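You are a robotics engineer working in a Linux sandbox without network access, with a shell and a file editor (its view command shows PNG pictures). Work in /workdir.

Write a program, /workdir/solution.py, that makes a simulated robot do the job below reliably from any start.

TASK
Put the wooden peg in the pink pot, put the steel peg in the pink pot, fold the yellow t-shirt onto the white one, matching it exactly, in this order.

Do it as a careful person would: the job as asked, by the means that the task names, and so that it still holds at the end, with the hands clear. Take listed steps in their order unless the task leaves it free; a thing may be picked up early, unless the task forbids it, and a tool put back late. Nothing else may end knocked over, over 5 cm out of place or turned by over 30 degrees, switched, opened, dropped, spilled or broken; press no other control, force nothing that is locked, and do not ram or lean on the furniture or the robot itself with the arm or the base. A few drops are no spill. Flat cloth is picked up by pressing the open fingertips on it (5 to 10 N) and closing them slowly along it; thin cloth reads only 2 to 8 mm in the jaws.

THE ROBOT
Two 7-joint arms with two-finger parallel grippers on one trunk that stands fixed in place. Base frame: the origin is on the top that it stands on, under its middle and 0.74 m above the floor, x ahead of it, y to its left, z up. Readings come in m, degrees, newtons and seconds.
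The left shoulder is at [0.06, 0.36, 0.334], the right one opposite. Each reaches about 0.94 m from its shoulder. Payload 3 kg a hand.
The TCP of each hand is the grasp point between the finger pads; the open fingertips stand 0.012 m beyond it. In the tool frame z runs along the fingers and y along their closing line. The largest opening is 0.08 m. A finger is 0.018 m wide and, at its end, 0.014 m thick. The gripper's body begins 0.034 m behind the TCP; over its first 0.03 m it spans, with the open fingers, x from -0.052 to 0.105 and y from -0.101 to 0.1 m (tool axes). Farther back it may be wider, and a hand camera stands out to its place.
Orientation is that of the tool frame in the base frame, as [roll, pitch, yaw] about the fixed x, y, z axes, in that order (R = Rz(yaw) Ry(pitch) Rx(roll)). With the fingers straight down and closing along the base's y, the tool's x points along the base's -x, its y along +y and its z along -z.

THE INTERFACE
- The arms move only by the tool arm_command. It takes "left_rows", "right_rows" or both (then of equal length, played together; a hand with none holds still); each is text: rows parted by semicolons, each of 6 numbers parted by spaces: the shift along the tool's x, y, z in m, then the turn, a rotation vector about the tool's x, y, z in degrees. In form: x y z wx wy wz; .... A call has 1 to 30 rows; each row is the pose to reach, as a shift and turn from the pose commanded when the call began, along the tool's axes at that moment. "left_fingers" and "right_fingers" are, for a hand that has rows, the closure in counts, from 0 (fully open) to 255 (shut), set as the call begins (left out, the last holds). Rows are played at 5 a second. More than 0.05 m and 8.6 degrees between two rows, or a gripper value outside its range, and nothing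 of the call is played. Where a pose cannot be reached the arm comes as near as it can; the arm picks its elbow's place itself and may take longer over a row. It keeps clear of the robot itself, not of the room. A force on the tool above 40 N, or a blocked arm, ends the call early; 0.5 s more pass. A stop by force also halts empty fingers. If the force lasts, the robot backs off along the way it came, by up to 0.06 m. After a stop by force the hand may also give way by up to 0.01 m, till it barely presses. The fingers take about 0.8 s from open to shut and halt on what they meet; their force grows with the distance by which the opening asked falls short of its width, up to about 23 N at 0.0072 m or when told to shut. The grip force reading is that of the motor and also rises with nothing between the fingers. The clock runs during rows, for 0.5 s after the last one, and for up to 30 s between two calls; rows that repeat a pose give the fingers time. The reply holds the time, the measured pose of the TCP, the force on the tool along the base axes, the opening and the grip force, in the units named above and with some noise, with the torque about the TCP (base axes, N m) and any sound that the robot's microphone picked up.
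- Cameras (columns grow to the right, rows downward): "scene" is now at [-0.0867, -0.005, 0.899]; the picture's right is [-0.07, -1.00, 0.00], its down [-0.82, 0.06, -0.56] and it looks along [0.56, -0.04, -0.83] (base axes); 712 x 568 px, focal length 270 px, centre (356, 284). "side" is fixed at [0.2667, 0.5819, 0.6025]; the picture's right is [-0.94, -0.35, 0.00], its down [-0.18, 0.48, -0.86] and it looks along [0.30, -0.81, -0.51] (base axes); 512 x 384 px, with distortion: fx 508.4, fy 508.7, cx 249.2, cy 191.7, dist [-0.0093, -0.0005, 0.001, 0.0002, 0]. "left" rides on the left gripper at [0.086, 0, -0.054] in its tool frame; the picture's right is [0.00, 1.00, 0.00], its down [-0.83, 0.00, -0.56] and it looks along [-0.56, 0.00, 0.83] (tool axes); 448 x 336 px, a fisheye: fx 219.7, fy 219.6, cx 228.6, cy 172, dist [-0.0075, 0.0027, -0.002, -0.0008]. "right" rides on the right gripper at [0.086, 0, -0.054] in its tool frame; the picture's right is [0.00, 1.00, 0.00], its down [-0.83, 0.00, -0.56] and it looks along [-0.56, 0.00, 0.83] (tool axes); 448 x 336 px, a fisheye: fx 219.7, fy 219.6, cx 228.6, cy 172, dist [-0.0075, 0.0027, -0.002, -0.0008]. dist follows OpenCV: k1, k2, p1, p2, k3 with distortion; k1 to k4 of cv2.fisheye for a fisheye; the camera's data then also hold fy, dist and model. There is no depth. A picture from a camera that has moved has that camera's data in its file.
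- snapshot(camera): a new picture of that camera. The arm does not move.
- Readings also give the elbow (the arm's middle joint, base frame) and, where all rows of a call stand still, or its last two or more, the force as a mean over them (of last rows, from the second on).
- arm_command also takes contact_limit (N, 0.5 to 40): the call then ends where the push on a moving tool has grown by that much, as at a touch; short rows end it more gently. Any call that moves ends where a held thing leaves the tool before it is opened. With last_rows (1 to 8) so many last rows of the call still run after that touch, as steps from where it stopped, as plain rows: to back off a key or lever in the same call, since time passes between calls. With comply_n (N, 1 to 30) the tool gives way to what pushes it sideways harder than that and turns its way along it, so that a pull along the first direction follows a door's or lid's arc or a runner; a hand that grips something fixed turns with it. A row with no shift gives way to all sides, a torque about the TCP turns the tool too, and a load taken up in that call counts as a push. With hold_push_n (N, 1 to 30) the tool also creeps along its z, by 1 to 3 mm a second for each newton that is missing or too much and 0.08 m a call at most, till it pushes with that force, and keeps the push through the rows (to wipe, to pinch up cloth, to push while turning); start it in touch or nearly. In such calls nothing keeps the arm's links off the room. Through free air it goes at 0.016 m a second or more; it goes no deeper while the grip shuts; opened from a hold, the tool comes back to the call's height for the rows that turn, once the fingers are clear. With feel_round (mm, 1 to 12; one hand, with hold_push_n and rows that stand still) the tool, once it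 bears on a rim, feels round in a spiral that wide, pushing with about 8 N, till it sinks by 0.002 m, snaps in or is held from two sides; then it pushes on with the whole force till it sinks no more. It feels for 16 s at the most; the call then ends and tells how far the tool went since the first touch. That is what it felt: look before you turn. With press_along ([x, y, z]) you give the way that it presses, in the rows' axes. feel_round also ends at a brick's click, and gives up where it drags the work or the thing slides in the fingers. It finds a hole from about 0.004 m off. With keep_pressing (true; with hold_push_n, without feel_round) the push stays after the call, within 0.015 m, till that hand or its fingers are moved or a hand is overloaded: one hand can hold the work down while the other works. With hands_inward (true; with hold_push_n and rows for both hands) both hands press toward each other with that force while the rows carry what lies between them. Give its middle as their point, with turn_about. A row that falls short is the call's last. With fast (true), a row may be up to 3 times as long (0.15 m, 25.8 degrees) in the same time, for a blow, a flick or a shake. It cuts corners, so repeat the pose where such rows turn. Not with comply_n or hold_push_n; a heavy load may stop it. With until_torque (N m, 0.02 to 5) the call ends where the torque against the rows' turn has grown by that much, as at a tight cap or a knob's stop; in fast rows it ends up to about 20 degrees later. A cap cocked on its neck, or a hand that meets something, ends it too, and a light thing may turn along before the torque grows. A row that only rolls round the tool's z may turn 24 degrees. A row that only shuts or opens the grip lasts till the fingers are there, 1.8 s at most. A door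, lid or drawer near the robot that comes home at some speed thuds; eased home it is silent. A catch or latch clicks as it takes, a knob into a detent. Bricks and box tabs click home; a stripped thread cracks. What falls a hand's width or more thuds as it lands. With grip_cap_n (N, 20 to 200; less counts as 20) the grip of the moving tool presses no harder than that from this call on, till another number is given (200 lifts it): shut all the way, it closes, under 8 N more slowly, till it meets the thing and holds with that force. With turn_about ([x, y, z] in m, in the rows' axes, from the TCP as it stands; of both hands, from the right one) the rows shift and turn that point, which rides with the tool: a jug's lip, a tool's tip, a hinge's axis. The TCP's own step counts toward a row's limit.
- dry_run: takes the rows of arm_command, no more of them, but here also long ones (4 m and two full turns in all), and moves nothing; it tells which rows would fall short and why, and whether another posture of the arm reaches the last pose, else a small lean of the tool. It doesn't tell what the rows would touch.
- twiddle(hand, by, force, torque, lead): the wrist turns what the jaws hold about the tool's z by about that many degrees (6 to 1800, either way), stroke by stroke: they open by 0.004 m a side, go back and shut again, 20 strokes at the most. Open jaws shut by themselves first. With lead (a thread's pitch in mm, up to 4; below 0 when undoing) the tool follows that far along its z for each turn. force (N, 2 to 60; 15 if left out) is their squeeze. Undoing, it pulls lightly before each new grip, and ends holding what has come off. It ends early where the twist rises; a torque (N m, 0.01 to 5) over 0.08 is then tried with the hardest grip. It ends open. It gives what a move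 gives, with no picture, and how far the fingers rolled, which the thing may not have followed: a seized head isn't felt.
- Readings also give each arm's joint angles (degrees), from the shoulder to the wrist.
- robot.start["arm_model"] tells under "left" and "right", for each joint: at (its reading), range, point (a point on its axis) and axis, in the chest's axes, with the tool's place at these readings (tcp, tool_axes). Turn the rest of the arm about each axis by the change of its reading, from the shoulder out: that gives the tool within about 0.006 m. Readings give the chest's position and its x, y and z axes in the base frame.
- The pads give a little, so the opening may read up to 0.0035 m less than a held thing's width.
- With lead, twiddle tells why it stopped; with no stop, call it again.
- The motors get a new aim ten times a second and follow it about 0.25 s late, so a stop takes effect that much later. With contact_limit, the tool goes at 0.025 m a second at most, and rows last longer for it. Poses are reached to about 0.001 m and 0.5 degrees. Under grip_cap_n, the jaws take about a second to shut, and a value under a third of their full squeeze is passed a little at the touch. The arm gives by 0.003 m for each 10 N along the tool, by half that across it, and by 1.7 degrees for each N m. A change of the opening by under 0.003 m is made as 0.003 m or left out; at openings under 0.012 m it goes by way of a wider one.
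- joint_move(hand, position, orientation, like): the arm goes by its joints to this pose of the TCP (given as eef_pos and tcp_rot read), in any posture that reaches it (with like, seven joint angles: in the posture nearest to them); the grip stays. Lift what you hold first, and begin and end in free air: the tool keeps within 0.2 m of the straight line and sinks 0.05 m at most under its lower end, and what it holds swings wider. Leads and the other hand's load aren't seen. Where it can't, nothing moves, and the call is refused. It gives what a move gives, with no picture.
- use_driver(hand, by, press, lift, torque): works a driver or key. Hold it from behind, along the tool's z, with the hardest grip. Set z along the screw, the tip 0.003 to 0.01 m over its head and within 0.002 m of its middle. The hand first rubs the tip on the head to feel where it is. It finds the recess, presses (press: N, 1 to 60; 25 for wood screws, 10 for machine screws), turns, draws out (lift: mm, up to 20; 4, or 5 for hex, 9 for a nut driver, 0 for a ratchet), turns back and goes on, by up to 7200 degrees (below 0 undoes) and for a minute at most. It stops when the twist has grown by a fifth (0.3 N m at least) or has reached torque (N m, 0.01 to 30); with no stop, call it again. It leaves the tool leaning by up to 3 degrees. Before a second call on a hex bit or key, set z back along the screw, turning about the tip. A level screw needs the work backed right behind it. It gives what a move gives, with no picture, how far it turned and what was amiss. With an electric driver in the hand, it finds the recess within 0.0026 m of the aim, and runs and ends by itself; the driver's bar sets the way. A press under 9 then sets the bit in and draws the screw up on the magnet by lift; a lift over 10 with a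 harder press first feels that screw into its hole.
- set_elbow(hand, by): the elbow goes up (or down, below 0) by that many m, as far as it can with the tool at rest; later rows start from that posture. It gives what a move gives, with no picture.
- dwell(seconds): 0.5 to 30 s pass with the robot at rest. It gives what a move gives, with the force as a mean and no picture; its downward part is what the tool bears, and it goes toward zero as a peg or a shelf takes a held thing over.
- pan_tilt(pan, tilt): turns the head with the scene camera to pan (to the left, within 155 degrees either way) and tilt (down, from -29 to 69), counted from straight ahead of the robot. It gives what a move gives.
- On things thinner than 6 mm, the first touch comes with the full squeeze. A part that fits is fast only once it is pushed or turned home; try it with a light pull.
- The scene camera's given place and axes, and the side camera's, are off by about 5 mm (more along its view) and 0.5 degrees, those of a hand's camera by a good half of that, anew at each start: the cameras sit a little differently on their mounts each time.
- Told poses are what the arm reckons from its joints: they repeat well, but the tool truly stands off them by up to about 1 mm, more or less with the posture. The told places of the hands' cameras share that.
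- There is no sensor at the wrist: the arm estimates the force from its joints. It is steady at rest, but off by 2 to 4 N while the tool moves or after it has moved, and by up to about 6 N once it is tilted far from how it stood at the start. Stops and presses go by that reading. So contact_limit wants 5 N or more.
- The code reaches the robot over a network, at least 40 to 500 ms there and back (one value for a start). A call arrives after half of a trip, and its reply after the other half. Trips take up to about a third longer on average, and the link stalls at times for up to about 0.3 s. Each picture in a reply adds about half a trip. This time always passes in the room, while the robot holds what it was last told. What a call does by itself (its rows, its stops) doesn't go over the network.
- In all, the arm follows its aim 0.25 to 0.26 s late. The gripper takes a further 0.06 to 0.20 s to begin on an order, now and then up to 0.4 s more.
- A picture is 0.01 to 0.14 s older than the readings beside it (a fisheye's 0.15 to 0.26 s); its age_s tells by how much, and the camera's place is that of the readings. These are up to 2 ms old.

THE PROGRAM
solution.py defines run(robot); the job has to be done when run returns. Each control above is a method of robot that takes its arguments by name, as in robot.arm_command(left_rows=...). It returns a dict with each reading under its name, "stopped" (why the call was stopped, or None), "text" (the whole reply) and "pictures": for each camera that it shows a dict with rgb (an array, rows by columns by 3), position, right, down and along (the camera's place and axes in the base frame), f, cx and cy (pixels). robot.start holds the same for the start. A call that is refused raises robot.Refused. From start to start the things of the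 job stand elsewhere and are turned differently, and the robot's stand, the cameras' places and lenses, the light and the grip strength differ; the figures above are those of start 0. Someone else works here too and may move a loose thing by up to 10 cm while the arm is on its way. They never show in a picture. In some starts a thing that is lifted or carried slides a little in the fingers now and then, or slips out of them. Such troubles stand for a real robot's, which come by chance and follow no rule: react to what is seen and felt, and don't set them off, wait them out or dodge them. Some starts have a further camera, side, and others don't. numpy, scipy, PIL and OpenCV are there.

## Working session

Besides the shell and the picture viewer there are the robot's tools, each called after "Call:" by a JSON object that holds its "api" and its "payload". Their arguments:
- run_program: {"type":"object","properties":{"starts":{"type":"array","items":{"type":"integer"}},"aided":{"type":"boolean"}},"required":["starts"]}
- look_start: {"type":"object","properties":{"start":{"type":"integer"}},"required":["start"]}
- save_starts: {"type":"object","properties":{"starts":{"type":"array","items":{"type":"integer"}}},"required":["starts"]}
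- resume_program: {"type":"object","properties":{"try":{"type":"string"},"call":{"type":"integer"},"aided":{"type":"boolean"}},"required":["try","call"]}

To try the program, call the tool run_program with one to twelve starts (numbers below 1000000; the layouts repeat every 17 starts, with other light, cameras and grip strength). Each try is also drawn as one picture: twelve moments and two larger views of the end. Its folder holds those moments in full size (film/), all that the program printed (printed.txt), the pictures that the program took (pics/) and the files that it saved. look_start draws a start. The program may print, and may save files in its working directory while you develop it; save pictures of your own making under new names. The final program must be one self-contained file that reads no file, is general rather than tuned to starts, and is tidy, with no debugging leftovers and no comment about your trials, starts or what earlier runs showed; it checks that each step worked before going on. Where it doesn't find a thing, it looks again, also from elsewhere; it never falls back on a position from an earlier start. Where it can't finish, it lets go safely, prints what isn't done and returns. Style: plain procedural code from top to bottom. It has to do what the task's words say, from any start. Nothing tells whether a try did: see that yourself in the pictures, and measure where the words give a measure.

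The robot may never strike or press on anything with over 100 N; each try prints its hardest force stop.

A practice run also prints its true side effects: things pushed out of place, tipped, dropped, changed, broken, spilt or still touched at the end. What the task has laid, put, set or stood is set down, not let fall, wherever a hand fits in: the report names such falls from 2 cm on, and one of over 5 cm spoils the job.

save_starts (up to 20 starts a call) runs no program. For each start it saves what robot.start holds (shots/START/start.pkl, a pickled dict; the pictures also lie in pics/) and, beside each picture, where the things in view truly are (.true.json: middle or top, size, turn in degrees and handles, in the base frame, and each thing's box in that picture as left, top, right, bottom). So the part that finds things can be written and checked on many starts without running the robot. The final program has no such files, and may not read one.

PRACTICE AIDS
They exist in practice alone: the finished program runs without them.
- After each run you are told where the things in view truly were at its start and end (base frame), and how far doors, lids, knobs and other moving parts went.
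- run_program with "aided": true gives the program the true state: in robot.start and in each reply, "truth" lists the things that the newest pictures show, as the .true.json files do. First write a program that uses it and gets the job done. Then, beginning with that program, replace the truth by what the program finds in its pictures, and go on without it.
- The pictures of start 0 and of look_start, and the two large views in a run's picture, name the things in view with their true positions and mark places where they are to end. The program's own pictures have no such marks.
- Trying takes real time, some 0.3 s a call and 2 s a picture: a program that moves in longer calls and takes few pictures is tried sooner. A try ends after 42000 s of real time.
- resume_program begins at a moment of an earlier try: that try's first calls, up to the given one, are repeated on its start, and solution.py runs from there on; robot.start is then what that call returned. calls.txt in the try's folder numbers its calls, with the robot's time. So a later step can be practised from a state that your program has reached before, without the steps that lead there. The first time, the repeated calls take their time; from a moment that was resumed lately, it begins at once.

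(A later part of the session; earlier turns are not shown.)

```bash
cd /workdir && cat dev/e_shirt.py
```

```text
# ---------------------------------------------------------------- handling cloth

def see_shirt(place, height=0.57, z=0.005):
    shirt = S["shirt"] = need(search(lambda cam: find_shirt(cam, z), "left", place, height), "the yellow shirt was not found")
    say("see: area %.4f print %.4f" % (shirt["area"], shirt["print"]), truth("yellow"))
    tell("see")
    return shirt


def pinch(edges, into, yaws, opening=0.038, bite=0.022, floor=0.0, least=0.001, scoop=True, hover=0.12):
    """Presses the open fingertips on the cloth's edge and closes them along it. True if every hand has cloth."""
    hands = list(edges)
    at = lambda z: {h: [*(edges[h] + unit(into) * (bite - opening / 2)), floor + TIP + z, yaws[h], 0, 0] for h in hands}
    if not travel(at(hover), opening):
        return False
    for attempt in range(3):
        play(rows_to([at(0)], 0.025, rows_to([at(0.016)], 0.03 if attempt else 0.22)), opening)
        tell("pressed")
        push = {h: S["reply"][h + "_wrist_force"][2] for h in hands}
        shift = {h: np.array([*unit(into) * (opening / 2 - 0.004) * scoop, np.clip((push[h] - 9) * 0.0003, -0.002, 0.004)]) for h in hands}
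        if not play(rows_in_place(hands, 4, shift), 0):
            play(rows_in_place(hands, 4), 0)
        tell("shut")
        hands = [h for h in hands if jaws(h) < least]
        if not hands or attempt == 2:
            break
        bite, opening = bite + 0.01, opening + 0.006
        play(rows_to([shifted(hands, (0, 0), 0.016)], 0.08, rows_in_place(hands, 3)), opening)
    return holding(edges)


def holding(hands):
    return all(0.001 <= jaws(h) < 0.025 for h in hands)


def let_go(hands, wipe=(0, 0), opening=0.04):
    """Opens the jaws, strokes the pinched edge flat and rises."""
    rows = rows_to([shifted(hands, wipe, 0.01)], 0.08, rows_in_place(hands, 4))
    rows = rows_to([{h: eased(h, [*pose[:2], pose[2] + 0.1, pose[3], 0, 0]) for h, pose in rows[-1].items()}], after=rows)
    if not play(rows, opening):
        move([shifted(hands, (0, 0), 0.1)], opening)


def carry(legs, speed=0.22):
    """Carries cloth along. True if every hand got to the end with it."""
    move(legs, speed=speed)
    tell("carried")
    return holding(legs[-1]) and all(np.linalg.norm(measured(h)[:3] - pose[:3]) < 0.03 for h, pose in legs[-1].items())


def put_down():
    """Lowers whatever the hands still hold to the table before they open."""
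    hands = [h for h in HANDS if holding([h])]
    if hands:
        low = {h: eased(h, [*S["aim"][h][:2], 0.07, S["aim"][h][3], 0, 0]) for h in hands if S["aim"][h][2] > 0.07}
        if low and all(S["table"][cells(pose[:2])] for pose in low.values()):
            move([low], speed=0.12)
    for hand in HANDS:
        if jaws(hand) < 0.03 or S["aim"][hand][2] < 0.1:
            let_go([hand], opening=0.05)


# ---------------------------------------------------------------- laying the shirt flat

def outward_yaws(across):
    return {"left": across - 180, "right": across}


def spread(shirt):
    """Takes the two points farthest apart, draws them apart in the air and lays the shirt down."""
    hull = cv2.convexHull(shirt["points"].astype(np.float32))[:, 0].astype(float)
    gaps = distance(hull[:, None], hull[None])
    a, b = hull[list(np.unravel_index(gaps.argmax(), gaps.shape))]
    ends = assign(a, b, heading(a - b) + 90)
    across = wrap(heading(ends["left"] - ends["right"]) - 90) + 90
    end, angle = spreading_place()
    at = lambda s, z: pair(end + unit(angle) * s, angle + 90, SLEEVE_SPAN / 2 - 0.022, z)
    if not pinch({h: ends[h] - SIDE[h] * 0.022 * unit(across) for h in HANDS}, across - 90, outward_yaws(across), 0.05, 0.025, scoop=False, hover=0.15):
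        return False
    lift = {h: S["aim"][h] + [*(SIDE[h] * 0.02 * unit(across)), 0.08, 0, 0, 0] for h in HANDS}
    if not carry([lift, at(-0.28, 0.41), at(-0.34, 0.38), at(0, 0.035)]):
        return False
    let_go(HANDS, unit(angle) * 0.02, 0.05)
    S["shirt"]["middle"] = end - unit(angle) * 0.12
    return True


def print_in_sight():
    """Whether the head's camera sees the print on the shirt that hangs by its hem."""
    cam = snap("scene")
    middle = (S["aim"]["left"] + S["aim"]["right"])[:3] / 2 - [0, 0, 0.3]
    column, row = project(cam, middle).astype(int)
    count = coloured(cam["rgb"], "teal")[max(row - 14, 0):row + 14, max(column - 18, 0):column + 18].sum()
    say("   print pixels", count)
    return count > 12


def hang_out(hem, turned):
    """Hangs the shirt by its hem. Lays it back up for folding or, if it faces the wrong way, aside for the hands to change corners."""
    corners = dict(zip(HANDS, hem["corners"]))
    across = wrap(heading(corners["left"] - corners["right"]) - 90) + 90
    if not -25 < across < 205:
        corners, across = dict(zip(HANDS, hem["corners"][::-1])), wrap(across + 90) + 90
    half = min(HEM_GRIP, distance(*hem["corners"]) / 2 - 0.006)
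    origin, angle = folding_place()
    at = lambda s, z, tilt=0: pair(origin + unit(angle) * s, angle + 90, half, z, tilt)
    if not pinch({h: corners[h] - SIDE[h] * 0.014 * unit(across) for h in HANDS}, hem["angle"], outward_yaws(across), 0.035, 0.02):
        return None
    if not carry([shifted(HANDS, unit(hem["angle"]) * 0.08, 0.2), at(0.25, 0.48), at(0.42, 0.48, 10)]):
        return None
    if turned is True or turned is None and print_in_sight():
        outcome, legs = "flat", [at(0.42, 0.44, 10), at(0.24, 0.25), at(0.07, 0.07), at(0, 0.025)]
    else:
        start = (origin + unit(angle) * 0.3, angle + 90)
        origin, angle = turning_place()
        at = lambda s, z: pair(origin + unit(angle) * s, angle - 90, half, z)
        halfway = pair((start[0] + origin + unit(angle) * 0.15) / 2, (start[1] + angle - 90) / 2, half, 0.48)
        outcome, legs = "aside", [halfway, at(0.28, 0.46), at(0.3, 0.33), at(0.06, 0.07), at(0, 0.024)]
    if not carry(legs):
        return None
    let_go(HANDS, unit(angle) * -0.02)
    S["shirt"]["middle"] = origin + unit(angle) * 0.2
    return outcome


def lay_flat():
    """Works the shirt until it lies open and back up. Gives it with its frame."""
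    outcome = None
    for _ in range(12):
        shirt = see_shirt(S["shirt"]["middle"])
        hem = find_hem(shirt)
        origin, angle, length = body_frame(shirt, hem)
        say("   hem score %.3f length %.3f" % (hem["score"], length), origin.round(3), angle, outcome)
        is_open = hem["score"] > 0.9 and shirt["area"] > 0.126 and length > SHIRT_LENGTH - 0.035
        if outcome == "flat" and is_open and shirt["print"] < 0.0005:
            return shirt, origin, angle, length
        if hem["score"] > 0.85 and shirt["area"] > 0.06:
            known = True if outcome == "aside" else False if outcome == "flat" and is_open else None
            outcome = hang_out(hem, known)
        else:
            outcome = spread(shirt) and "spread"
        if not outcome:
            put_down()
    raise RuntimeError("the shirt could not be laid flat")


# ---------------------------------------------------------------- folding

def fold_over(edges, goals, toward, end_z, **grip):
    """Pinches the edge points and turns them over onto the goal points."""
    away = {h: edges[h] - edges.get(other(h), SHOULDER[other(h)]) for h in edges}
    cost = lambda h, yaw: 0.1 * (twist_cost(h, yaw, edges[h]) + twist_cost(h, yaw, goals[h])) + unit(yaw) @ unit(heading(away[h]))
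    yaws = {h: min((wound(h, toward + turn, edges[h]) for turn in (90, -90)), key=lambda yaw: cost(h, yaw)) for h in edges}
    if not pinch(edges, toward, yaws, **grip):
        return False
    starts = {h: S["aim"][h] for h in edges}
    ends = {h: goals[h] - unit(toward) * (unit(toward) @ (starts[h][:2] - edges[h]) + 0.004) for h in edges}

    def arc(h, part):
        z = starts[h][2] + (end_z - starts[h][2]) * part + 0.375 * distance(ends[h], starts[h]) * np.sin(np.pi * part)
        return eased(h, [*(starts[h][:2] + (ends[h] - starts[h][:2]) * (1 - np.cos(np.pi * part)) / 2), z, yaws[h], 0, 0])

    steps = max(8, int(max(distance(goals[h], edges[h]) for h in edges) / 0.028))
    parts = np.insert(np.linspace(0, 1, steps + 1)[1:], -1, 1 - 0.33 / steps)
    done = carry([{h: arc(h, part) for h in edges} for part in parts], 0.245)
    let_go(edges, unit(toward) * 0.02) if done else put_down()
    return done


def fold_sides(shirt, origin, angle, length):
    """Turns each side with its sleeve onto the back, the hem's end a little narrower. Gives the strip, or None."""
    for side in (1, -1):
        for attempt in range(3):
            points = local(shirt["points"], origin, angle) * [1, side]
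            hem = np.array([span(points, 0, min(0.13, span(points, 1, 0.025)[1] - 0.02))[0] + 0.016, span(points, 1, 0.025)[1]])
            sleeve = np.array([length - 0.065, span(points, 1, length - 0.065, 0.004)[1]])
            if attempt and points[:, 1].max() > sleeve[1] + 0.02:
                sleeve = points[np.argmax(points[:, 1] - (points[:, 0] < 0.2))]
            creases = (P("hem_crease", 0.085), PILE_SIZE[1] / 2 - 0.002)
            moves = [(placed(point * [1, side], origin, angle), placed([point[0], side * (2 * crease - point[1])], origin, angle), point[1] - crease)
                     for point, crease in zip((hem, sleeve), creases)]
            say("   side", side, hem, sleeve)
            hands = {h: moves[place is not moves[0][0]] for h, place in assign(moves[0][0], moves[1][0], angle + 90).items()}
            hands = {h: job for h, job in hands.items() if job[2] > 0.03}
            if not hands:
                break
            if attempt == 2:
                return None
            if not fold_over({h: job[0] for h, job in hands.items()}, {h: job[1] for h, job in hands.items()}, angle - 90 * side, 0.024):
                put_down()
            shirt = see_shirt(origin + unit(angle) * 0.21, 0.5)
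    return shirt


def fold_half(strip, origin, angle):
    """Turns the hem onto the shoulders, a little short of them. Gives the packet, or None."""
    points = local(strip["points"], origin, angle)
    low, high = (np.mean([span(points, 1, s).mean() for s in stretch]) for stretch in ((0.02, 0.04, 0.06), (0.3, 0.33, 0.36)))
    neck = span(points, 0, high, 0.07)[1]
    edges = {h: placed([span(points, 0, low + SIDE[h] * PACKET_GRIP)[0], low + SIDE[h] * PACKET_GRIP], origin, angle) for h in HANDS}
    goals = {h: placed([neck - P("short", 0.03), high + SIDE[h] * PACKET_GRIP], origin, angle) for h in HANDS}
    if not fold_over(edges, goals, angle, 0.032, opening=0.04, bite=0.024, floor=0.002):
        put_down()
    return see_packet(origin + unit(angle) * 0.32, angle)


def see_packet(place, angle, floor=0.0):
    """The folded shirt's outline and rectangle; the heading runs from its fold into it."""
    packet = see_shirt(place, 0.42, floor + 0.015)
    packet["middle"], packet["angle"], packet["size"] = box_of(packet["points"], angle, 15)
    packet["neat"] = np.abs(packet["size"] - PILE_SIZE).max() < 0.03 and packet["area"] > 0.88 * np.prod(packet["size"])
    say("   packet", packet["middle"].round(3), packet["angle"], packet["size"].round(3), "fill %.3f" % (packet["area"] / np.prod(packet["size"])), packet["neat"])
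    return packet


def fold_shirt():
    """Gives the shirt folded to the pile's size, back up."""
    for _ in range(3):
        shirt, origin, angle, length = lay_flat()
        strip = fold_sides(shirt, origin, angle, length)
        if strip:
            packet = fold_half(strip, origin, angle)
            if packet["size"][0] > 0.38 and packet["size"][1] < 0.22:
                packet = fold_half(packet, origin, angle)
            if packet["neat"]:
                return packet
    raise RuntimeError("the shirt did not fold neatly")


# ---------------------------------------------------------------- stacking

def take_fold(packet, floor=0.0):
    """Pinches all layers of the folded shirt near both ends of its fold."""
    middle, angle = packet["middle"], packet["angle"]
    points = local(packet["points"], middle, angle)
    across = wrap(angle, 180) + 90
    edges = [placed([span(points, 0, t)[0], t], middle, angle) for t in (PACKET_GRIP, -PACKET_GRIP)]
    edges = dict(zip(HANDS, sorted(edges, key=lambda edge: -edge @ unit(across))))
    return pinch(edges, angle, outward_yaws(across), P("fw", 0.052), P("fbite", 0.03), floor + 0.004, least=0.0032, scoop=floor == 0)


def draw_back(packet):
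    """Draws the folded shirt along the table to where it is out of the pile's way."""
    fold = packet["middle"] - unit(packet["angle"]) * packet["size"][0] / 2
    place, angle = resting_place(fold, packet["angle"])
    if distance(place, fold) < 0.02:
        return packet
    if take_fold(packet):
        carry([shifted(HANDS, unit(packet["angle"]) * -0.02, 0.014), *(pair(place + unit(angle) * 0.012, angle + 90, PACKET_GRIP, z) for z in (0.03, 0.024))], 0.15)
    let_go(HANDS, unit(angle) * -0.02, 0.045)
    return {"middle": place + unit(angle) * 0.11, "angle": angle}


def push_pile(pile, goal, tilt):
    """Slides the pile with the open fingertips against the long side of its lowest shirt."""
    way = heading(goal["middle"] - pile["middle"])
    side = np.sign(np.sin(np.radians(pile["angle"] - way)))
    hand = best_hand(S["home"]["middle"])
    travel({other(hand): parked(other(hand))})

    def at(part, angle, gap, z):
        place = placed([0, side * (PILE_SIZE[1] / 2 + gap)], pile["middle"] + (goal["middle"] - pile["middle"]) * part, angle)
        return {hand: [*place, z, wound(hand, angle + 90 * side, S["home"]["middle"]), -tilt, 0]}

    along = pile["angle"] + np.clip(wrap(way + 90 * side - pile["angle"]), -20, 20)
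    z = P("push_z", 0.0165)
    travel(at(0, pile["angle"], 0.05, 0.16), 0.08)
    if move([at(0, pile["angle"], 0.042, 0.04)]) and move([at(0, pile["angle"], 0.04, z)], speed=0.06):
        move([at(0, pile["angle"], 0.013, z), at(0.2, along, 0.013, z), at(0.8, along, 0.013, z), at(1, goal["angle"], 0.013, z + 0.001)], speed=0.08)
    tell("pushed")
    back = unit(goal["angle"] + 90 * side) * 0.025
    move([shifted([hand], back, 0.006), shifted([hand], 2 * back, 0.15)])


def see_pile(place):
    pile = need(search(find_pile, "left", place, 0.42), "the pile was not found")
    say("   pile", pile, truth("folded white"), truth("folded blue"))
    return pile


def lay_on(pile, packet, floor=0.0):
    """Hangs the folded shirt by its fold and lays it on the pile, collar first, which turns it front up."""
    if not take_fold(packet, floor):
        return False
    length = packet["size"][0]
    hang, touch, end = length - 0.015, P("touch", -0.132), length / 2 - 0.021
    at = lambda s, z: pair(pile["middle"] + unit(pile["angle"]) * s, pile["angle"] + 90, PACKET_GRIP, PILE_TOP + TIP + z)
    lift = [shifted(HANDS, unit(packet["angle"]) * s, z) for s, z in ((0.03, 0.1), (0.11, 0.21), (0.13, 0.27 - floor))]
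    bulge = P("bulge", 0.014)
    if not carry(lift + [at(touch - 0.02, hang + 0.04)], 0.15):
        return False
    if not carry([at(touch, hang), at((touch + end) / 2 + bulge, hang / 2 + bulge), at(end - 0.015, 0.035), at(end, 0.016)], 0.12):
        return False
    let_go(HANDS, unit(pile["angle"]) * 0.02, 0.05)
    return True


def misfit(packet, pile):
    """How far the shirt sticks out over the pile's edges, and how far it falls short of them."""
    low, high = np.percentile(local(packet["points"], pile["middle"], pile["angle"]), [0.2, 99.8], axis=0)
    over = np.concatenate([high, -low]) - np.tile(PILE_SIZE / 2, 2)
    say("   misfit", over.round(3))
    return over.max(), -over.min()


def stack(packet):
    """Brings the pile within reach of both hands, lays the shirt on it and pushes it back. True if the shirt matches it."""
    home = S["home"] = see_pile(S["pile"]["middle"])
    side = SIDE[best_hand(home["middle"])]
    map_room()
    goal = stacking_place(home, side)
    lane = pile_mask(home["middle"], home["angle"]) | pile_mask(goal["middle"], goal["angle"])
    map_room(morph(hull_mask(GRID[lane]), cv2.MORPH_DILATE, 0.015))
    packet = draw_back(packet)
    pile = home
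    for _ in range(3):
        if distance(pile["middle"], goal["middle"]) > 0.04:
            push_pile(pile, goal, 15)
            pile = S["away"] = see_pile(goal["middle"])
    packet = see_packet(packet["middle"], packet["angle"])
    laid = lay_on(pile, packet)
    if not laid:
        put_down()
    packet = see_packet(pile["middle"], pile["angle"] + 180, PILE_TOP)
    out, short = misfit(packet, pile)
    snap("side") if "side" in S["robot"].start["pictures"] else None  # DEBUG
    return_pile(pile, packet)
    return laid and packet["neat"] and packet["print"] > 0.0005 and out < 0.018 and short < 0.025


def return_pile(pile, packet):
    """Pushes the pile back to where it stood, following it by the shirt on top."""
    for _ in range(3):
        if distance(pile["middle"], S["home"]["middle"]) < 0.025:
            S["away"] = None
            return
        push_pile(pile, S["home"], 32)
        before, packet = packet, see_packet(S["home"]["middle"], S["home"]["angle"] + 180, PILE_TOP)
        pile = S["away"] = {"middle": pile["middle"] + packet["middle"] - before["middle"], "angle": pile["angle"] + wrap(packet["angle"] - before["angle"])}
        say("   back", pile, S["home"], truth("folded white"), truth("folded blue"))


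# ---------------------------------------------------------------- the job

def run(robot):
    S.update(robot=robot, reply=robot.start, moving=[], away=None, covered=0.0, table=np.ones(GRID.shape[:2], bool))
    S["aim"] = {hand: measured(hand) for hand in HANDS}
    todo = ["put the wooden peg in the pot", "put the steel peg in the pot", "fold the yellow shirt", "match it to the white one"]
    try:
        cams = survey()
        pots = [pot for pot in map(find_pot, cams) if pot]
        S["pot"] = need(pots[0] if pots else search(find_pot, "left", cams[0]["position"][:2], 0.45), "the pot was not found")
        say("survey", S["pile"], S["pot"], len(S["tubs"]))
        below = None
        for kind in ("wooden", "steel"):
            below = put_peg(kind, cams, below)
            todo.pop(0)
        if P("pegs_only", False): return  # DEBUG
        map_room(pile_mask(S["pile"]["middle"], S["pile"]["angle"]))
        packet = fold_shirt()
        todo.pop(0)
        need(stack(packet), "the shirt does not lie squarely on the pile")
        todo.pop(0)
    except (RuntimeError, robot.Refused) as trouble:
        say("TROUBLE", trouble, __import__("traceback").format_exc())
        print("Stopped:", trouble)
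        put_down()
    travel({hand: parked(hand) for hand in HANDS}, 0.08)
    if S["away"]:
        todo.append("push the pile back to its place")
    print("Not done: " + "; ".join(todo) if todo else "Done.")
    tell("end")
```

```bash
cd /workdir && cat dev/t8.py dev/fake.py dev/seq.py dev/mont.py && cat dev/e7.py && ls runs runs/010_start100 && nproc && free -g
```

```text
import sys,pickle,glob,json,os; sys.path[:0]=['/workdir','/workdir/dev']
runs=[os.path.abspath(r) for r in sys.argv[1:]]
os.chdir('/tmp')
import solution as M
from solution import *
M.say=print
from mont import mont
ims=[]
for r in runs:
    D=[pickle.load(open(f,'rb')) for f in sorted(glob.glob(f'{r}/shot*.pkl'))[:2]]
    cams=[d['cam'] for d in D]; it=iter(cams*3)
    M.travel=lambda *a:True; M.snap=lambda h: next(it)
    t0=time.time()
    cams=survey(); S['pot']=[p for p in map(find_pot,cams) if p][0]
    print(r,S['pile'],S['pot'],len(S['tubs']),[[find_peg(c,k) is not None for c in cams] for k in('wooden','steel')],'%.1fs'%(time.time()-t0))
    map_room(pile_mask(S["pile"]["middle"], S["pile"]["angle"]))
    v=top_view(D[0]['cam'],0)[0][...,::-1].astype(np.uint8).copy()
    cv2.drawContours(v,cv2.findContours((S['cloth room']>0).astype(np.uint8),1,1)[0],-1,(0,0,255),1)
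    def draw(pts,o,a,col): cv2.polylines(v,[np.stack(cells(placed(pts,o,a))[::-1],-1).astype(np.int32)],True,col,2)
    sym=lambda p:p+[(s,-t) for s,t in p[::-1]]
    o,a=spreading_place(); draw(sym([(0.035,0.12),(0.02,0.23),(-0.08,0.16),(-0.25,0.156)]),o,a,(255,255,0))
    o,a=turning_place(); draw(sym([(0,0.156),(0.2,0.16),(0.3,0.2),(0.33,0.1)]),o,a,(255,0,255))
    o,a=folding_place(); draw(sym([(0,0.156),(0.24,0.156),(0.26,0.21),(0.35,0.23),(0.425,0.05)]),o,a,(0,160,0))
    map_room(); g=stacking_place(S['pile'],1); draw(sym([(-.115,.095),(.115,.095)]),g['middle'],g['angle'],(255,0,0))
    lane = pile_mask(S['pile']["middle"], S['pile']["angle"]) | pile_mask(g["middle"], g["angle"])
    map_room(morph(hull_mask(GRID[lane]), cv2.MORPH_DILATE, 0.015))
    o,a=resting_place(o+unit(a)*0.205,a); draw(sym([(0,.095),(.22,.095)]),o,a,(0,0,0))
    print('%.1fs'%(time.time()-t0))
    ims.append(np.ascontiguousarray(v[::-1,::-1][50:560,50:780]))
mont(ims,'/workdir/v/m.png',3,440)
"""A kinematic stand-in for the robot: checks rows and catches slips in the code before a real try."""
import numpy as np, pickle, json, os, sys
from scipy.spatial.transform import Rotation as Rot
class Fake:
    class Refused(Exception): pass
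    def __init__(s, start, truths=None):
        s.start=pickle.load(open(f'/workdir/shots/{start}/start.pkl','rb'))
        s.truth=json.load(open(f'/workdir/shots/{start}/pics/000_scene.true.json'))['things']
        s.start['truth']=s.truth
        s.r=dict(s.start); s.t=0; s.truths=truths or []; s.log=[]
        s.p={h:np.array(s.r[h+'_eef_pos']) for h in ('left','right')}
        s.R={h:Rot.from_euler('xyz',s.r[h+'_tcp_rot'],degrees=True) for h in ('left','right')}
        s.yaw={h:0.0 for h in s.p}
    def arm_command(s,**a):
        n=None
        for h in s.p:
            if h+'_rows' not in a:
                assert h+'_fingers' not in a; continue
            rows=np.array([[float(v) for v in r.split()] for r in a[h+'_rows'].split(';')])
            assert 1<=len(rows)<=30 and n in (None,len(rows)); n=len(rows)
            k=3 if a.get('fast') else 1
            pp,pr=np.zeros(3),Rot.identity()
            for r in rows:
                R=Rot.from_rotvec(r[3:],degrees=True)
                assert np.linalg.norm(r[:3]-pp)<=0.05*k,(h,r,pp)
                assert np.degrees((pr.inv()*R).magnitude())<=8.6*k,(h,np.degrees((pr.inv()*R).magnitude()))
                pp,pr=r[:3],R
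                M=(s.R[h]*R).as_matrix(); y=np.degrees(np.arctan2(-M[1,0],-M[0,0]))
                s.yaw[h]+=(y-s.yaw[h]+180)%360-180
                p=s.p[h]+s.R[h].apply(pp); sg=1 if h=='left' else -1
                d=p[:2]-[0.06,0.36*sg]; q7=sg*(s.yaw[h]-np.degrees(np.arctan2(d[1],d[0])))
                d=d-0.21*M[:2,2]
                if not -200<q7<110 or not 0.325<np.hypot(*d)<0.785-max(0,p[2]-0.15)**2: s.log.append((round(s.t,1),h,p.round(2).tolist(),round(q7),round(np.hypot(*d),2)))
            s.p[h]=p; s.R[h]=s.R[h]*pr
            s.r[h+'_eef_pos']=p.tolist(); s.r[h+'_tcp_rot']=s.R[h].as_euler('xyz',degrees=True).tolist()
            s.r[h+'_joint angles']=[0]*6+[q7]
            if h+'_fingers' in a: s.r[h+'_gripper_width']=max(0.005,0.08*(1-a[h+'_fingers']/255))
        s.t+=n*0.2+0.8; s.r['time_s']=s.t
        return dict(s.r)
    def snapshot(s,camera):
        if camera=='left' and s.truths: s.truth=s.truths.pop(0)
        return dict(s.r,truth=s.truth)
    def dwell(s,seconds): return dict(s.r)
    def pan_tilt(s,**a): return dict(s.r)
import sys,glob; sys.path.insert(0,'/workdir/dev')
from top import *
from mont import mont
ims=[]
N=int(sys.argv[2]); skip=int(sys.argv[3])
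for s in sys.argv[4:]:
    fs=[f for f in sorted(glob.glob(f'runs/{s}/pics/*_left.png'))[1:] if load(f)['position'][2]>0.3 and load(f)['along'][2]<-0.93]
    fs=fs[:len(fs)-skip]
    row=[]
    for f in fs[-N:]:
        c=load(f); p=c['position']; w=min(0.32,p[2]*0.6)
        im=top(c,x0=p[0]-w,x1=p[0]+w,y0=p[1]-w,y1=p[1]+w,res=w/178,z=0.05 if p[1]>0.4 else 0.005); cv2.putText(im,s+' '+f.split('/')[-1][:3],(25,18),0,0.5,(0,0,255),1); row.append(cv2.resize(im,(355,355)))
    while len(row)<N: row.append(np.zeros_like(row[0]))
    ims+=row
mont(ims,sys.argv[1],N,min(355,1980//N))
import sys,cv2,numpy as np,os
def mont(files,out,cols=3,h=480):
    ims=[]
    for f in files:
        im=cv2.imread(f) if isinstance(f,str) else f
        im=cv2.resize(im,(int(im.shape[1]*h/im.shape[0]),h),interpolation=cv2.INTER_CUBIC if im.shape[0]<h else cv2.INTER_AREA)
        if isinstance(f,str): cv2.putText(im,os.path.basename(f)[:-4],(5,18),0,0.6,(0,0,255),2)
        ims.append(im)
    w=max(i.shape[1] for i in ims)
    ims=[np.pad(i,((0,0),(0,w-i.shape[1]),(0,0))) for i in ims]
    cols=min(cols,len(ims))
    while len(ims)%cols: ims.append(np.zeros_like(ims[0]))
    cv2.imwrite(out,np.vstack([np.hstack(ims[i:i+cols]) for i in range(0,len(ims),cols)]))
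if __name__=="__main__":
    mont(sys.argv[4:],sys.argv[1],int(sys.argv[2]),int(sys.argv[3]))

import os


def teal(cam):
    h, s, v = cv2.split(cv2.cvtColor(cam["rgb"].astype(np.float32) / 255, cv2.COLOR_RGB2HSV))
    return (h > 150) & (h < 215) & (s > 0.2)


def spread(shirt, P):
    hull = cv2.convexHull(shirt["points"].astype(np.float32))[:, 0].astype(float)
    d = np.linalg.norm(hull[:, None] - hull[None], axis=2)
    i, j = np.unravel_index(d.argmax(), d.shape)
    pts = assign(hull[i], hull[j])
    across = heading(pts["left"] - pts["right"])
    u = unit(across)
    pinch({h: (pts[h] - SIDE[h] * P["inset"] * u, across - 90, across - 180 * (h == "left")) for h in HANDS}, 0.05, 0.025, high=0.16, scoop=False)
    at = lambda x, z, half: pair(np.array([x, 0.14]), 90, half, z)
    half = 0.226 - P["inset"]
    carry([raised({h: SIDE[h] * 0.02 * u for h in HANDS}, 0.08), at(0.36, 0.41, half), at(0.3, 0.38, half), at(0.64, 0.035, half)])
    release({h: np.array([0.02, 0]) for h in HANDS}, 0.05)


def take_hem(hem):
    pts = dict(zip(HANDS, hem["corners"]))
    across = wrap(heading(pts["left"] - pts["right"]) - 90) + 90
    u, n = unit(across), unit(hem["angle"])
    if not pinch({h: (pts[h] - SIDE[h] * 0.014 * u, hem["angle"], across - 180 * (h == "left")) for h in HANDS}):
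        raise RuntimeError("hem")
    return np.linalg.norm(pts["left"] - pts["right"]) / 2 - 0.014, n


def lay_flat(P):
    look(np.array([0.55, 0.55]), 0.4, 0)
    S["pile"] = truth("folded white")
    spread(look_shirt(np.array([0.52, 0.17]), "heap"), P)
    hem = find_hem(look_shirt(np.array([0.5, 0.14]), "open"))
    a, home = P["a"], np.array(P["home"])
    for attempt in range(2):
        half, n = take_hem(hem)
        way = lambda s, z, tilt=0: pair(home + unit(a) * s, a + 90, half, z, a, tilt)
        carry([raised({h: n * 0.08 for h in HANDS}, 0.2), way(0.25, 0.48), way(0.42, 0.48, 10)])
        cam = snap("scene")
        px = project(cam, [*(home + unit(a) * 0.42), 0.48 - 0.3]).astype(int)
        count = teal(cam)[px[1] - 14:px[1] + 14, px[0] - 18:px[0] + 18].sum()
        say("print pixels", count, px)
        if count > 12 or attempt:
            break
        side = lambda y, z: pair(np.array([0.47, y]), 0, half, z)
        carry([pair(np.array([0.5, 0.15]), 60, half, 0.48), side(0.28, 0.46), side(0.3, 0.33), side(0.06, 0.07), side(0.0, 0.024)])
        release({h: np.array([0, -0.02]) for h in HANDS})
        hem = find_hem(look_shirt(np.array([0.47, 0.18]), "aside"))
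    carry([way(0.42, 0.44, 10), way(0.24, 0.25), way(0.07, 0.07), way(0, 0.025)])
    release({h: -unit(a) * 0.02 for h in HANDS})
    return look_shirt(home + unit(a) * 0.2, "flat")


def fold_sides(shirt, P):
    origin, a, length = body_frame(shirt, find_hem(shirt))
    say("frame", origin, a, length)
    centre = origin + unit(a) * 0.21
    for side in (1, -1):
        st = local(shirt["points"], origin, a)
        k = (side + 1) // 2
        low = np.array([span(st, 0, side * 0.13)[0] + 0.016, span(st, 1, 0.025)[k]])
        tip = np.array([length - P["tip"], span(st, 1, length - P["tip"], 0.004)[k]])
        edge = assign(placed(low, origin, a), placed(tip, origin, a))
        goal = {}
        for h in HANDS:
            s, t = local(edge[h], origin, a)
            goal[h] = placed([s, 2 * side * (P["crease"] if s > 0.2 else 0.089) - t], origin, a)
        say("tip", tip)
        fold_over(edge, goal, a - 90 * side, bite=0.022, width=0.038, opening=P["opening"], wipe=P["wipe"])
        shirt = look_shirt(centre, "side", 0.5)
    return shirt, origin, a


def fold_half(shirt, origin, a, P):
    st = local(shirt["points"], origin, a)
    mid = np.mean([span(st, 1, s).mean() for s in (0.02, 0.04, 0.06)])
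    top = np.mean([span(st, 1, s).mean() for s in (0.3, 0.33, 0.36)])
    neck_s = span(st, 0, top, 0.07)[1]
    edge = {h: placed([span(st, 0, mid + SIDE[h] * 0.068)[0], mid + SIDE[h] * 0.068], origin, a) for h in HANDS}
    goal = {h: placed([neck_s - P["short"], top + SIDE[h] * 0.068], origin, a) for h in HANDS}
    fold_over(edge, goal, a, width=0.04, bite=0.024, thick=0.002, end_z=0.032)
    return look_shirt(origin + unit(a) * 0.32, "packet", 0.42, 0.015)


def take_fold(shirt, a, P):
    c, a, L, W = box_of(shirt["points"], a, 15)
    st = local(shirt["points"], c, a)
    pts = {h: placed([span(st, 0, SIDE[h] * 0.068)[0], SIDE[h] * 0.068], c, a) for h in HANDS}
    say("packet", c, a, L, W)
    if not pinch({h: (pts[h], a, a - 90 * SIDE[h]) for h in HANDS}, P["fw"], P["fbite"], thick=0.004, study=True):
        raise RuntimeError("fold")
    return c, a, L


def slide_pile(centre, angle, goal, side, tilt):
    """The left hand's open fingers push the pile from one of its long sides."""
    yaw = angle + 90 * side
    at = lambda c, gap, z: {"left": [*placed([0, side * (0.0945 + gap)], c, angle), z, yaw, *lean(yaw, angle - 90 * side, tilt)]}
    travel({"left": at(centre, 0.045, 0.16)["left"]}, {"left": 0.08})
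    carry([at(centre, 0.04, 0.022)])
    carry([at(centre, 0.013, 0.022), at(goal, 0.013, 0.022)], speed=0.07)
    snap("left"); snap("side")
    carry([at(goal, 0.04, 0.03), at(goal, 0.06, 0.16)])


def run(robot):
    begin(robot)
    key = int(os.getcwd().split("start")[-1])
    P = dict(a=28, home=(0.268, -0.005), inset=0.022, tip=0.09, crease=0.093, opening=0.04, wipe=0.02, short=0.03, fw=0.045, fbite=0.025, touch=-0.125, bulge=0.02)
    P.update({8: {}, 25: dict(tip=0.065, fbite=0.02, fw=0.04, bulge=0.04, inset=0.018), 4: dict(tip=0.115, touch=-0.15, opening=0.05, wipe=0.01),
              14: dict(tip=0.065, short=0.045, fbite=0.032, fw=0.055, inset=0.026), 2: dict(tip=0.09, touch=-0.11, bulge=0.0), 5: dict(tip=0.115, short=0.02, wipe=0.03)}[key])
    say(key, P)
    shirt, origin, a = fold_sides(lay_flat(P), P)
    shirt = fold_half(shirt, origin, a, P)
    c, a, L = take_fold(shirt, a, P)
    rest = np.array([0.285, 0.0])
    carry([raised({h: -unit(a) * 0.02 for h in HANDS}, 0.016), pair(rest, 100, 0.068, 0.03), pair(rest, 100, 0.068, 0.024)], speed=0.15)
    release({h: -unit(10) * 0.02 for h in HANDS}, 0.045)
    travel({"right": [*PARK["right"], S["aim"]["right"][3], 0, 0]})
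    home, pa = np.array(S["pile"]["centre"][:2]), S["pile"]["yaw"] - 90
    slide_pile(home, pa, np.array([0.53, 0.26]), 1, 20)
    look(np.array([0.53, 0.26]), 0.4)
    w = truth("folded white")
    say(w, truth("folded blue"))
    pc, pa = np.array(w["centre"][:2]), w["yaw"] - 90
    shirt = look_shirt(rest + unit(10) * 0.1, "back", 0.42, 0.015)
    c, a, L = take_fold(shirt, 10, P)
    on = lambda s, z: pair(pc + unit(pa) * s, pa + 90, 0.068, 0.054 + z)
    h = L - 0.015
    carry([raised({k: unit(a) * 0.03 for k in HANDS}, 0.1), raised({k: unit(a) * 0.11 for k in HANDS}, 0.21), raised({k: unit(a) * 0.13 for k in HANDS}, 0.27), on(P["touch"] - 0.02, h + 0.04)], speed=0.15)
    snap("scene"); snap("side")
    end = L / 2 - 0.02
    carry([on(P["touch"], h), on((P["touch"] + end) / 2 + P["bulge"] * 0.7, h / 2 + P["bulge"] * 0.7), on(end - 0.015, 0.035), on(end, 0.016)], speed=0.12)
    snap("side")
    release({k: unit(pa) * 0.02 for k in HANDS}, 0.05)
    look_shirt(pc, "on pile", 0.36, 0.06)
    snap("side")
    w = truth("folded white") or w
    say(w)
    slide_pile(np.array(w["centre"][:2]), w["yaw"] - 90, home, -1, 38)
    look_shirt(home, "end", 0.36, 0.06)
    say(S["pile"], truth("folded white"))
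runs:
002_start1
003_start1
003_start2
003_start5
004_start1
004_start10
004_start12
004_start15
004_start17
004_start2
004_start3
004_start32
004_start4
004_start6
004_start7
004_start8
005_start12
005_start13
005_start2
005_start3
005_start5
005_start8
006_start14
006_start2
006_start25
006_start4
006_start5
006_start8
007_start25
008_start4
009_start14
009_start2
009_start25
009_start4
009_start5
009_start8
010_start100
010_start101
010_start102
010_start103
010_start104
010_start105
010_start106
010_start107
010_start108
010_start109
010_start110
010_start111

runs/010_start100:
calls.txt
film
film.png
log.txt
pics
printed.txt
shot01_survey_left.pkl
shot02_survey_right.pkl
shot03_survey_scene.pkl
solution.py
2
               total        used        free      shared  buff/cache   available
Mem:               3           0           3           0           0           3
Swap:              0           0           0
```

```bash
cd /workdir && python3 dev/t8.py runs/010_start10{0,1,2,3,4,5,6,7,8,9} runs/010_start110 runs/010_start111 2>&1 | cut -c1-220; ls shots
```

```text
/workdir/runs/010_start100 {'middle': array([0.63436832, 0.35268445]), 'angle': np.float64(-43.0)} {'middle': array([ 0.077615  , -0.09211685]), 'covered': np.float64(0.000256)} 1 [[True, True], [False, True]] 1.8s
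   place [0.51 0.07] -50 cost 0.0013
   place [ 0.39 -0.02] 105 cost 0.0044
   place [0.22 0.  ] 45 cost 0.0466
   stack (np.float64(0.002581203397063415), (np.float64(0.5184285976829636), np.float64(0.22835431922163504)), np.float64(-43.0))
   place [ 0.3  -0.06] 50.0 cost 0.0018
3.3s
/workdir/runs/010_start101 {'middle': array([0.55739061, 0.53544446]), 'angle': np.float64(1.0)} {'middle': array([ 0.49183941, -0.21054225]), 'covered': np.float64(0.0)} 1 [[True, True], [False, True]] 1.7s
   place [0.5  0.11] -55 cost 0.0011
   place [ 0.45 -0.04] 95 cost 0.0030
   place [ 0.27 -0.07] 33 cost 0.0077
   stack (np.float64(0.004357746532554384), (np.float64(0.5390730252874733), np.float64(0.1859241229063105)), np.float64(-3.0))
   place [ 0.29 -0.1 ] 43.0 cost 0.0020
3.6s
/workdir/runs/010_start102 {'middle': array([0.55705457, 0.4554164 ]), 'angle': np.float64(-3.0)} {'middle': array([ 0.45285593, -0.30890659]), 'covered': np.float64(0.0)} 1 [[True, True], [True, True]] 1.7s
   place [ 0.54 -0.22] 35 cost 0.0013
   place [ 0.45 -0.04] 95 cost 0.0030
   place [ 0.28 -0.04] 27 cost 0.0097
   stack (np.float64(0.0036471662767208583), (np.float64(0.5343940779970577), np.float64(0.19640578077964765)), np.float64(-5.0))
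   place [ 0.45 -0.06] 7.0 cost 0.0009
3.6s
/workdir/runs/010_start103 {'middle': array([0.54339864, 0.56226465]), 'angle': np.float64(-4.0)} {'middle': array([ 0.50599998, -0.15099999]), 'covered': np.float64(0.0)} 1 [[True, True], [True, True]] 1.7s
   place [0.49 0.09] -60 cost 0.0011
   place [ 0.45 -0.04] 95 cost 0.0030
   place [ 0.26 -0.07] 39 cost 0.0077
   stack (np.float64(0.004500963893518302), (np.float64(0.5175887441777167), np.float64(0.19316595080504972)), np.float64(-4.0))
   place [ 0.29 -0.11] 49.0 cost 0.0020
3.7s
/workdir/runs/010_start104 {'middle': array([0.54469626, 0.58980107]), 'angle': np.float64(1.0)} {'middle': array([ 0.47375277, -0.2692357 ]), 'covered': np.float64(0.0)} 1 [[True, True], [True, True]] 1.7s
   place [0.48 0.09] -60 cost 0.0012
   place [ 0.45 -0.04] 95 cost 0.0030
   place [ 0.27 -0.05] 27 cost 0.0099
   stack (np.float64(0.004780999109884787), (np.float64(0.5237618806451227), np.float64(0.19034925902167976)), np.float64(-3.0))
   place [ 0.42 -0.04] -3.0 cost 0.0014
3.6s
/workdir/runs/010_start105 {'middle': array([0.53658062, 0.54157031]), 'angle': np.float64(-3.0)} {'middle': array([ 0.46975886, -0.21225686]), 'covered': np.float64(0.0)} 1 [[True, True], [True, True]] 1.7s
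   place [0.49 0.07] -60 cost 0.0011
   place [ 0.45 -0.04] 95 cost 0.0030
   place [ 0.27 -0.05] 27 cost 0.0099
   stack (np.float64(0.00434730474735832), (np.float64(0.5069476690137086), np.float64(0.2028641117663223)), np.float64(-5.0))
   place [ 0.38 -0.03] -3.0 cost 0.0017
3.8s
/workdir/runs/010_start106 {'middle': array([0.53479327, 0.54643311]), 'angle': np.float64(9.0)} {'middle': array([ 0.51466352, -0.22458988]), 'covered': np.float64(0.0)} 1 [[False, True], [True, True]] 2.0s
   place [0.51 0.12] -50 cost 0.0011
   place [ 0.45 -0.04] 95 cost 0.0030
   place [ 0.28 -0.07] 33 cost 0.0068
   stack (np.float64(0.004631583447349755), (np.float64(0.5546809372037667), np.float64(0.16695388353956397)), np.float64(3.0))
   place [ 0.31 -0.12] 43.0 cost 0.0019
4.3s
/workdir/runs/010_start107 {'middle': array([0.5449885 , 0.53156155]), 'angle': np.float64(5.0)} {'middle': array([ 0.46093663, -0.24428298]), 'covered': np.float64(0.0)} 1 [[True, True], [True, True]] 1.9s
   place [0.49 0.11] -55 cost 0.0012
   place [ 0.45 -0.04] 95 cost 0.0030
   place [ 0.28 -0.05] 18 cost 0.0104
   stack (np.float64(0.004411079904420218), (np.float64(0.5512713617453968), np.float64(0.17161637990643974)), np.float64(1.0))
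   place [ 0.37 -0.06] -2.0 cost 0.0014
3.9s
/workdir/runs/010_start108 {'middle': array([0.54905451, 0.54530454]), 'angle': np.float64(4.0)} {'middle': array([ 0.48435064, -0.2055004 ]), 'covered': np.float64(0.0)} 1 [[True, True], [True, True]] 1.9s
   place [0.49 0.1 ] -55 cost 0.0012
   place [ 0.45 -0.04] 95 cost 0.0030
   place [ 0.27 -0.06] 30 cost 0.0080
   stack (np.float64(0.004500060075773588), (np.float64(0.5490545123017431), np.float64(0.17530454375203858)), np.float64(0.0))
   place [ 0.29 -0.1 ] 40.0 cost 0.0022
3.8s
/workdir/runs/010_start109 {'middle': array([0.55805002, 0.5561345 ]), 'angle': np.float64(1.0)} {'middle': array([ 0.50311071, -0.19720665]), 'covered': np.float64(0.0)} 1 [[True, True], [True, True]] 1.8s
   place [0.5  0.11] -55 cost 0.0011
   place [ 0.45 -0.04] 95 cost 0.0030
   place [ 0.28 -0.07] 33 cost 0.0070
   stack (np.float64(0.0045229085798056635), (np.float64(0.5386857136332678), np.float64(0.1866415747415217)), np.float64(-3.0))
   place [ 0.29 -0.1 ] 43.0 cost 0.0020
3.8s
/workdir/runs/010_start110 {'middle': array([0.55283611, 0.51655934]), 'angle': np.float64(6.0)} {'middle': array([ 0.47753649, -0.24871135]), 'covered': np.float64(0.0)} 1 [[True, True], [True, True]] 1.8s
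   place [0.5  0.09] -55 cost 0.0011
   place [ 0.45 -0.04] 95 cost 0.0030
   place [ 0.27 -0.05] 27 cost 0.0096
   stack (np.float64(0.004341258334620593), (np.float64(0.5528361070055042), np.float64(0.17655933768113435)), np.float64(0.0))
   place [ 0.38 -0.06] 2.0 cost 0.0016
3.7s
/workdir/runs/010_start111 {'middle': array([0.54689569, 0.58999028]), 'angle': np.float64(3.0)} {'middle': array([ 0.47377376, -0.22508026]), 'covered': np.float64(0.0)} 1 [[True, False], [True, True]] 1.6s
   place [0.49 0.08] -60 cost 0.0011
   place [ 0.45 -0.04] 95 cost 0.0030
   place [ 0.27 -0.06] 27 cost 0.0095
   stack (np.float64(0.0048228865155814276), (np.float64(0.5397402071350792), np.float64(0.18005272633460767)), np.float64(-1.0))
   place [ 0.36 -0.06] 2.0 cost 0.0017
3.4s
0
1
10
11
12
13
14
15
16
2
3
4
5
6
7
8
9
```

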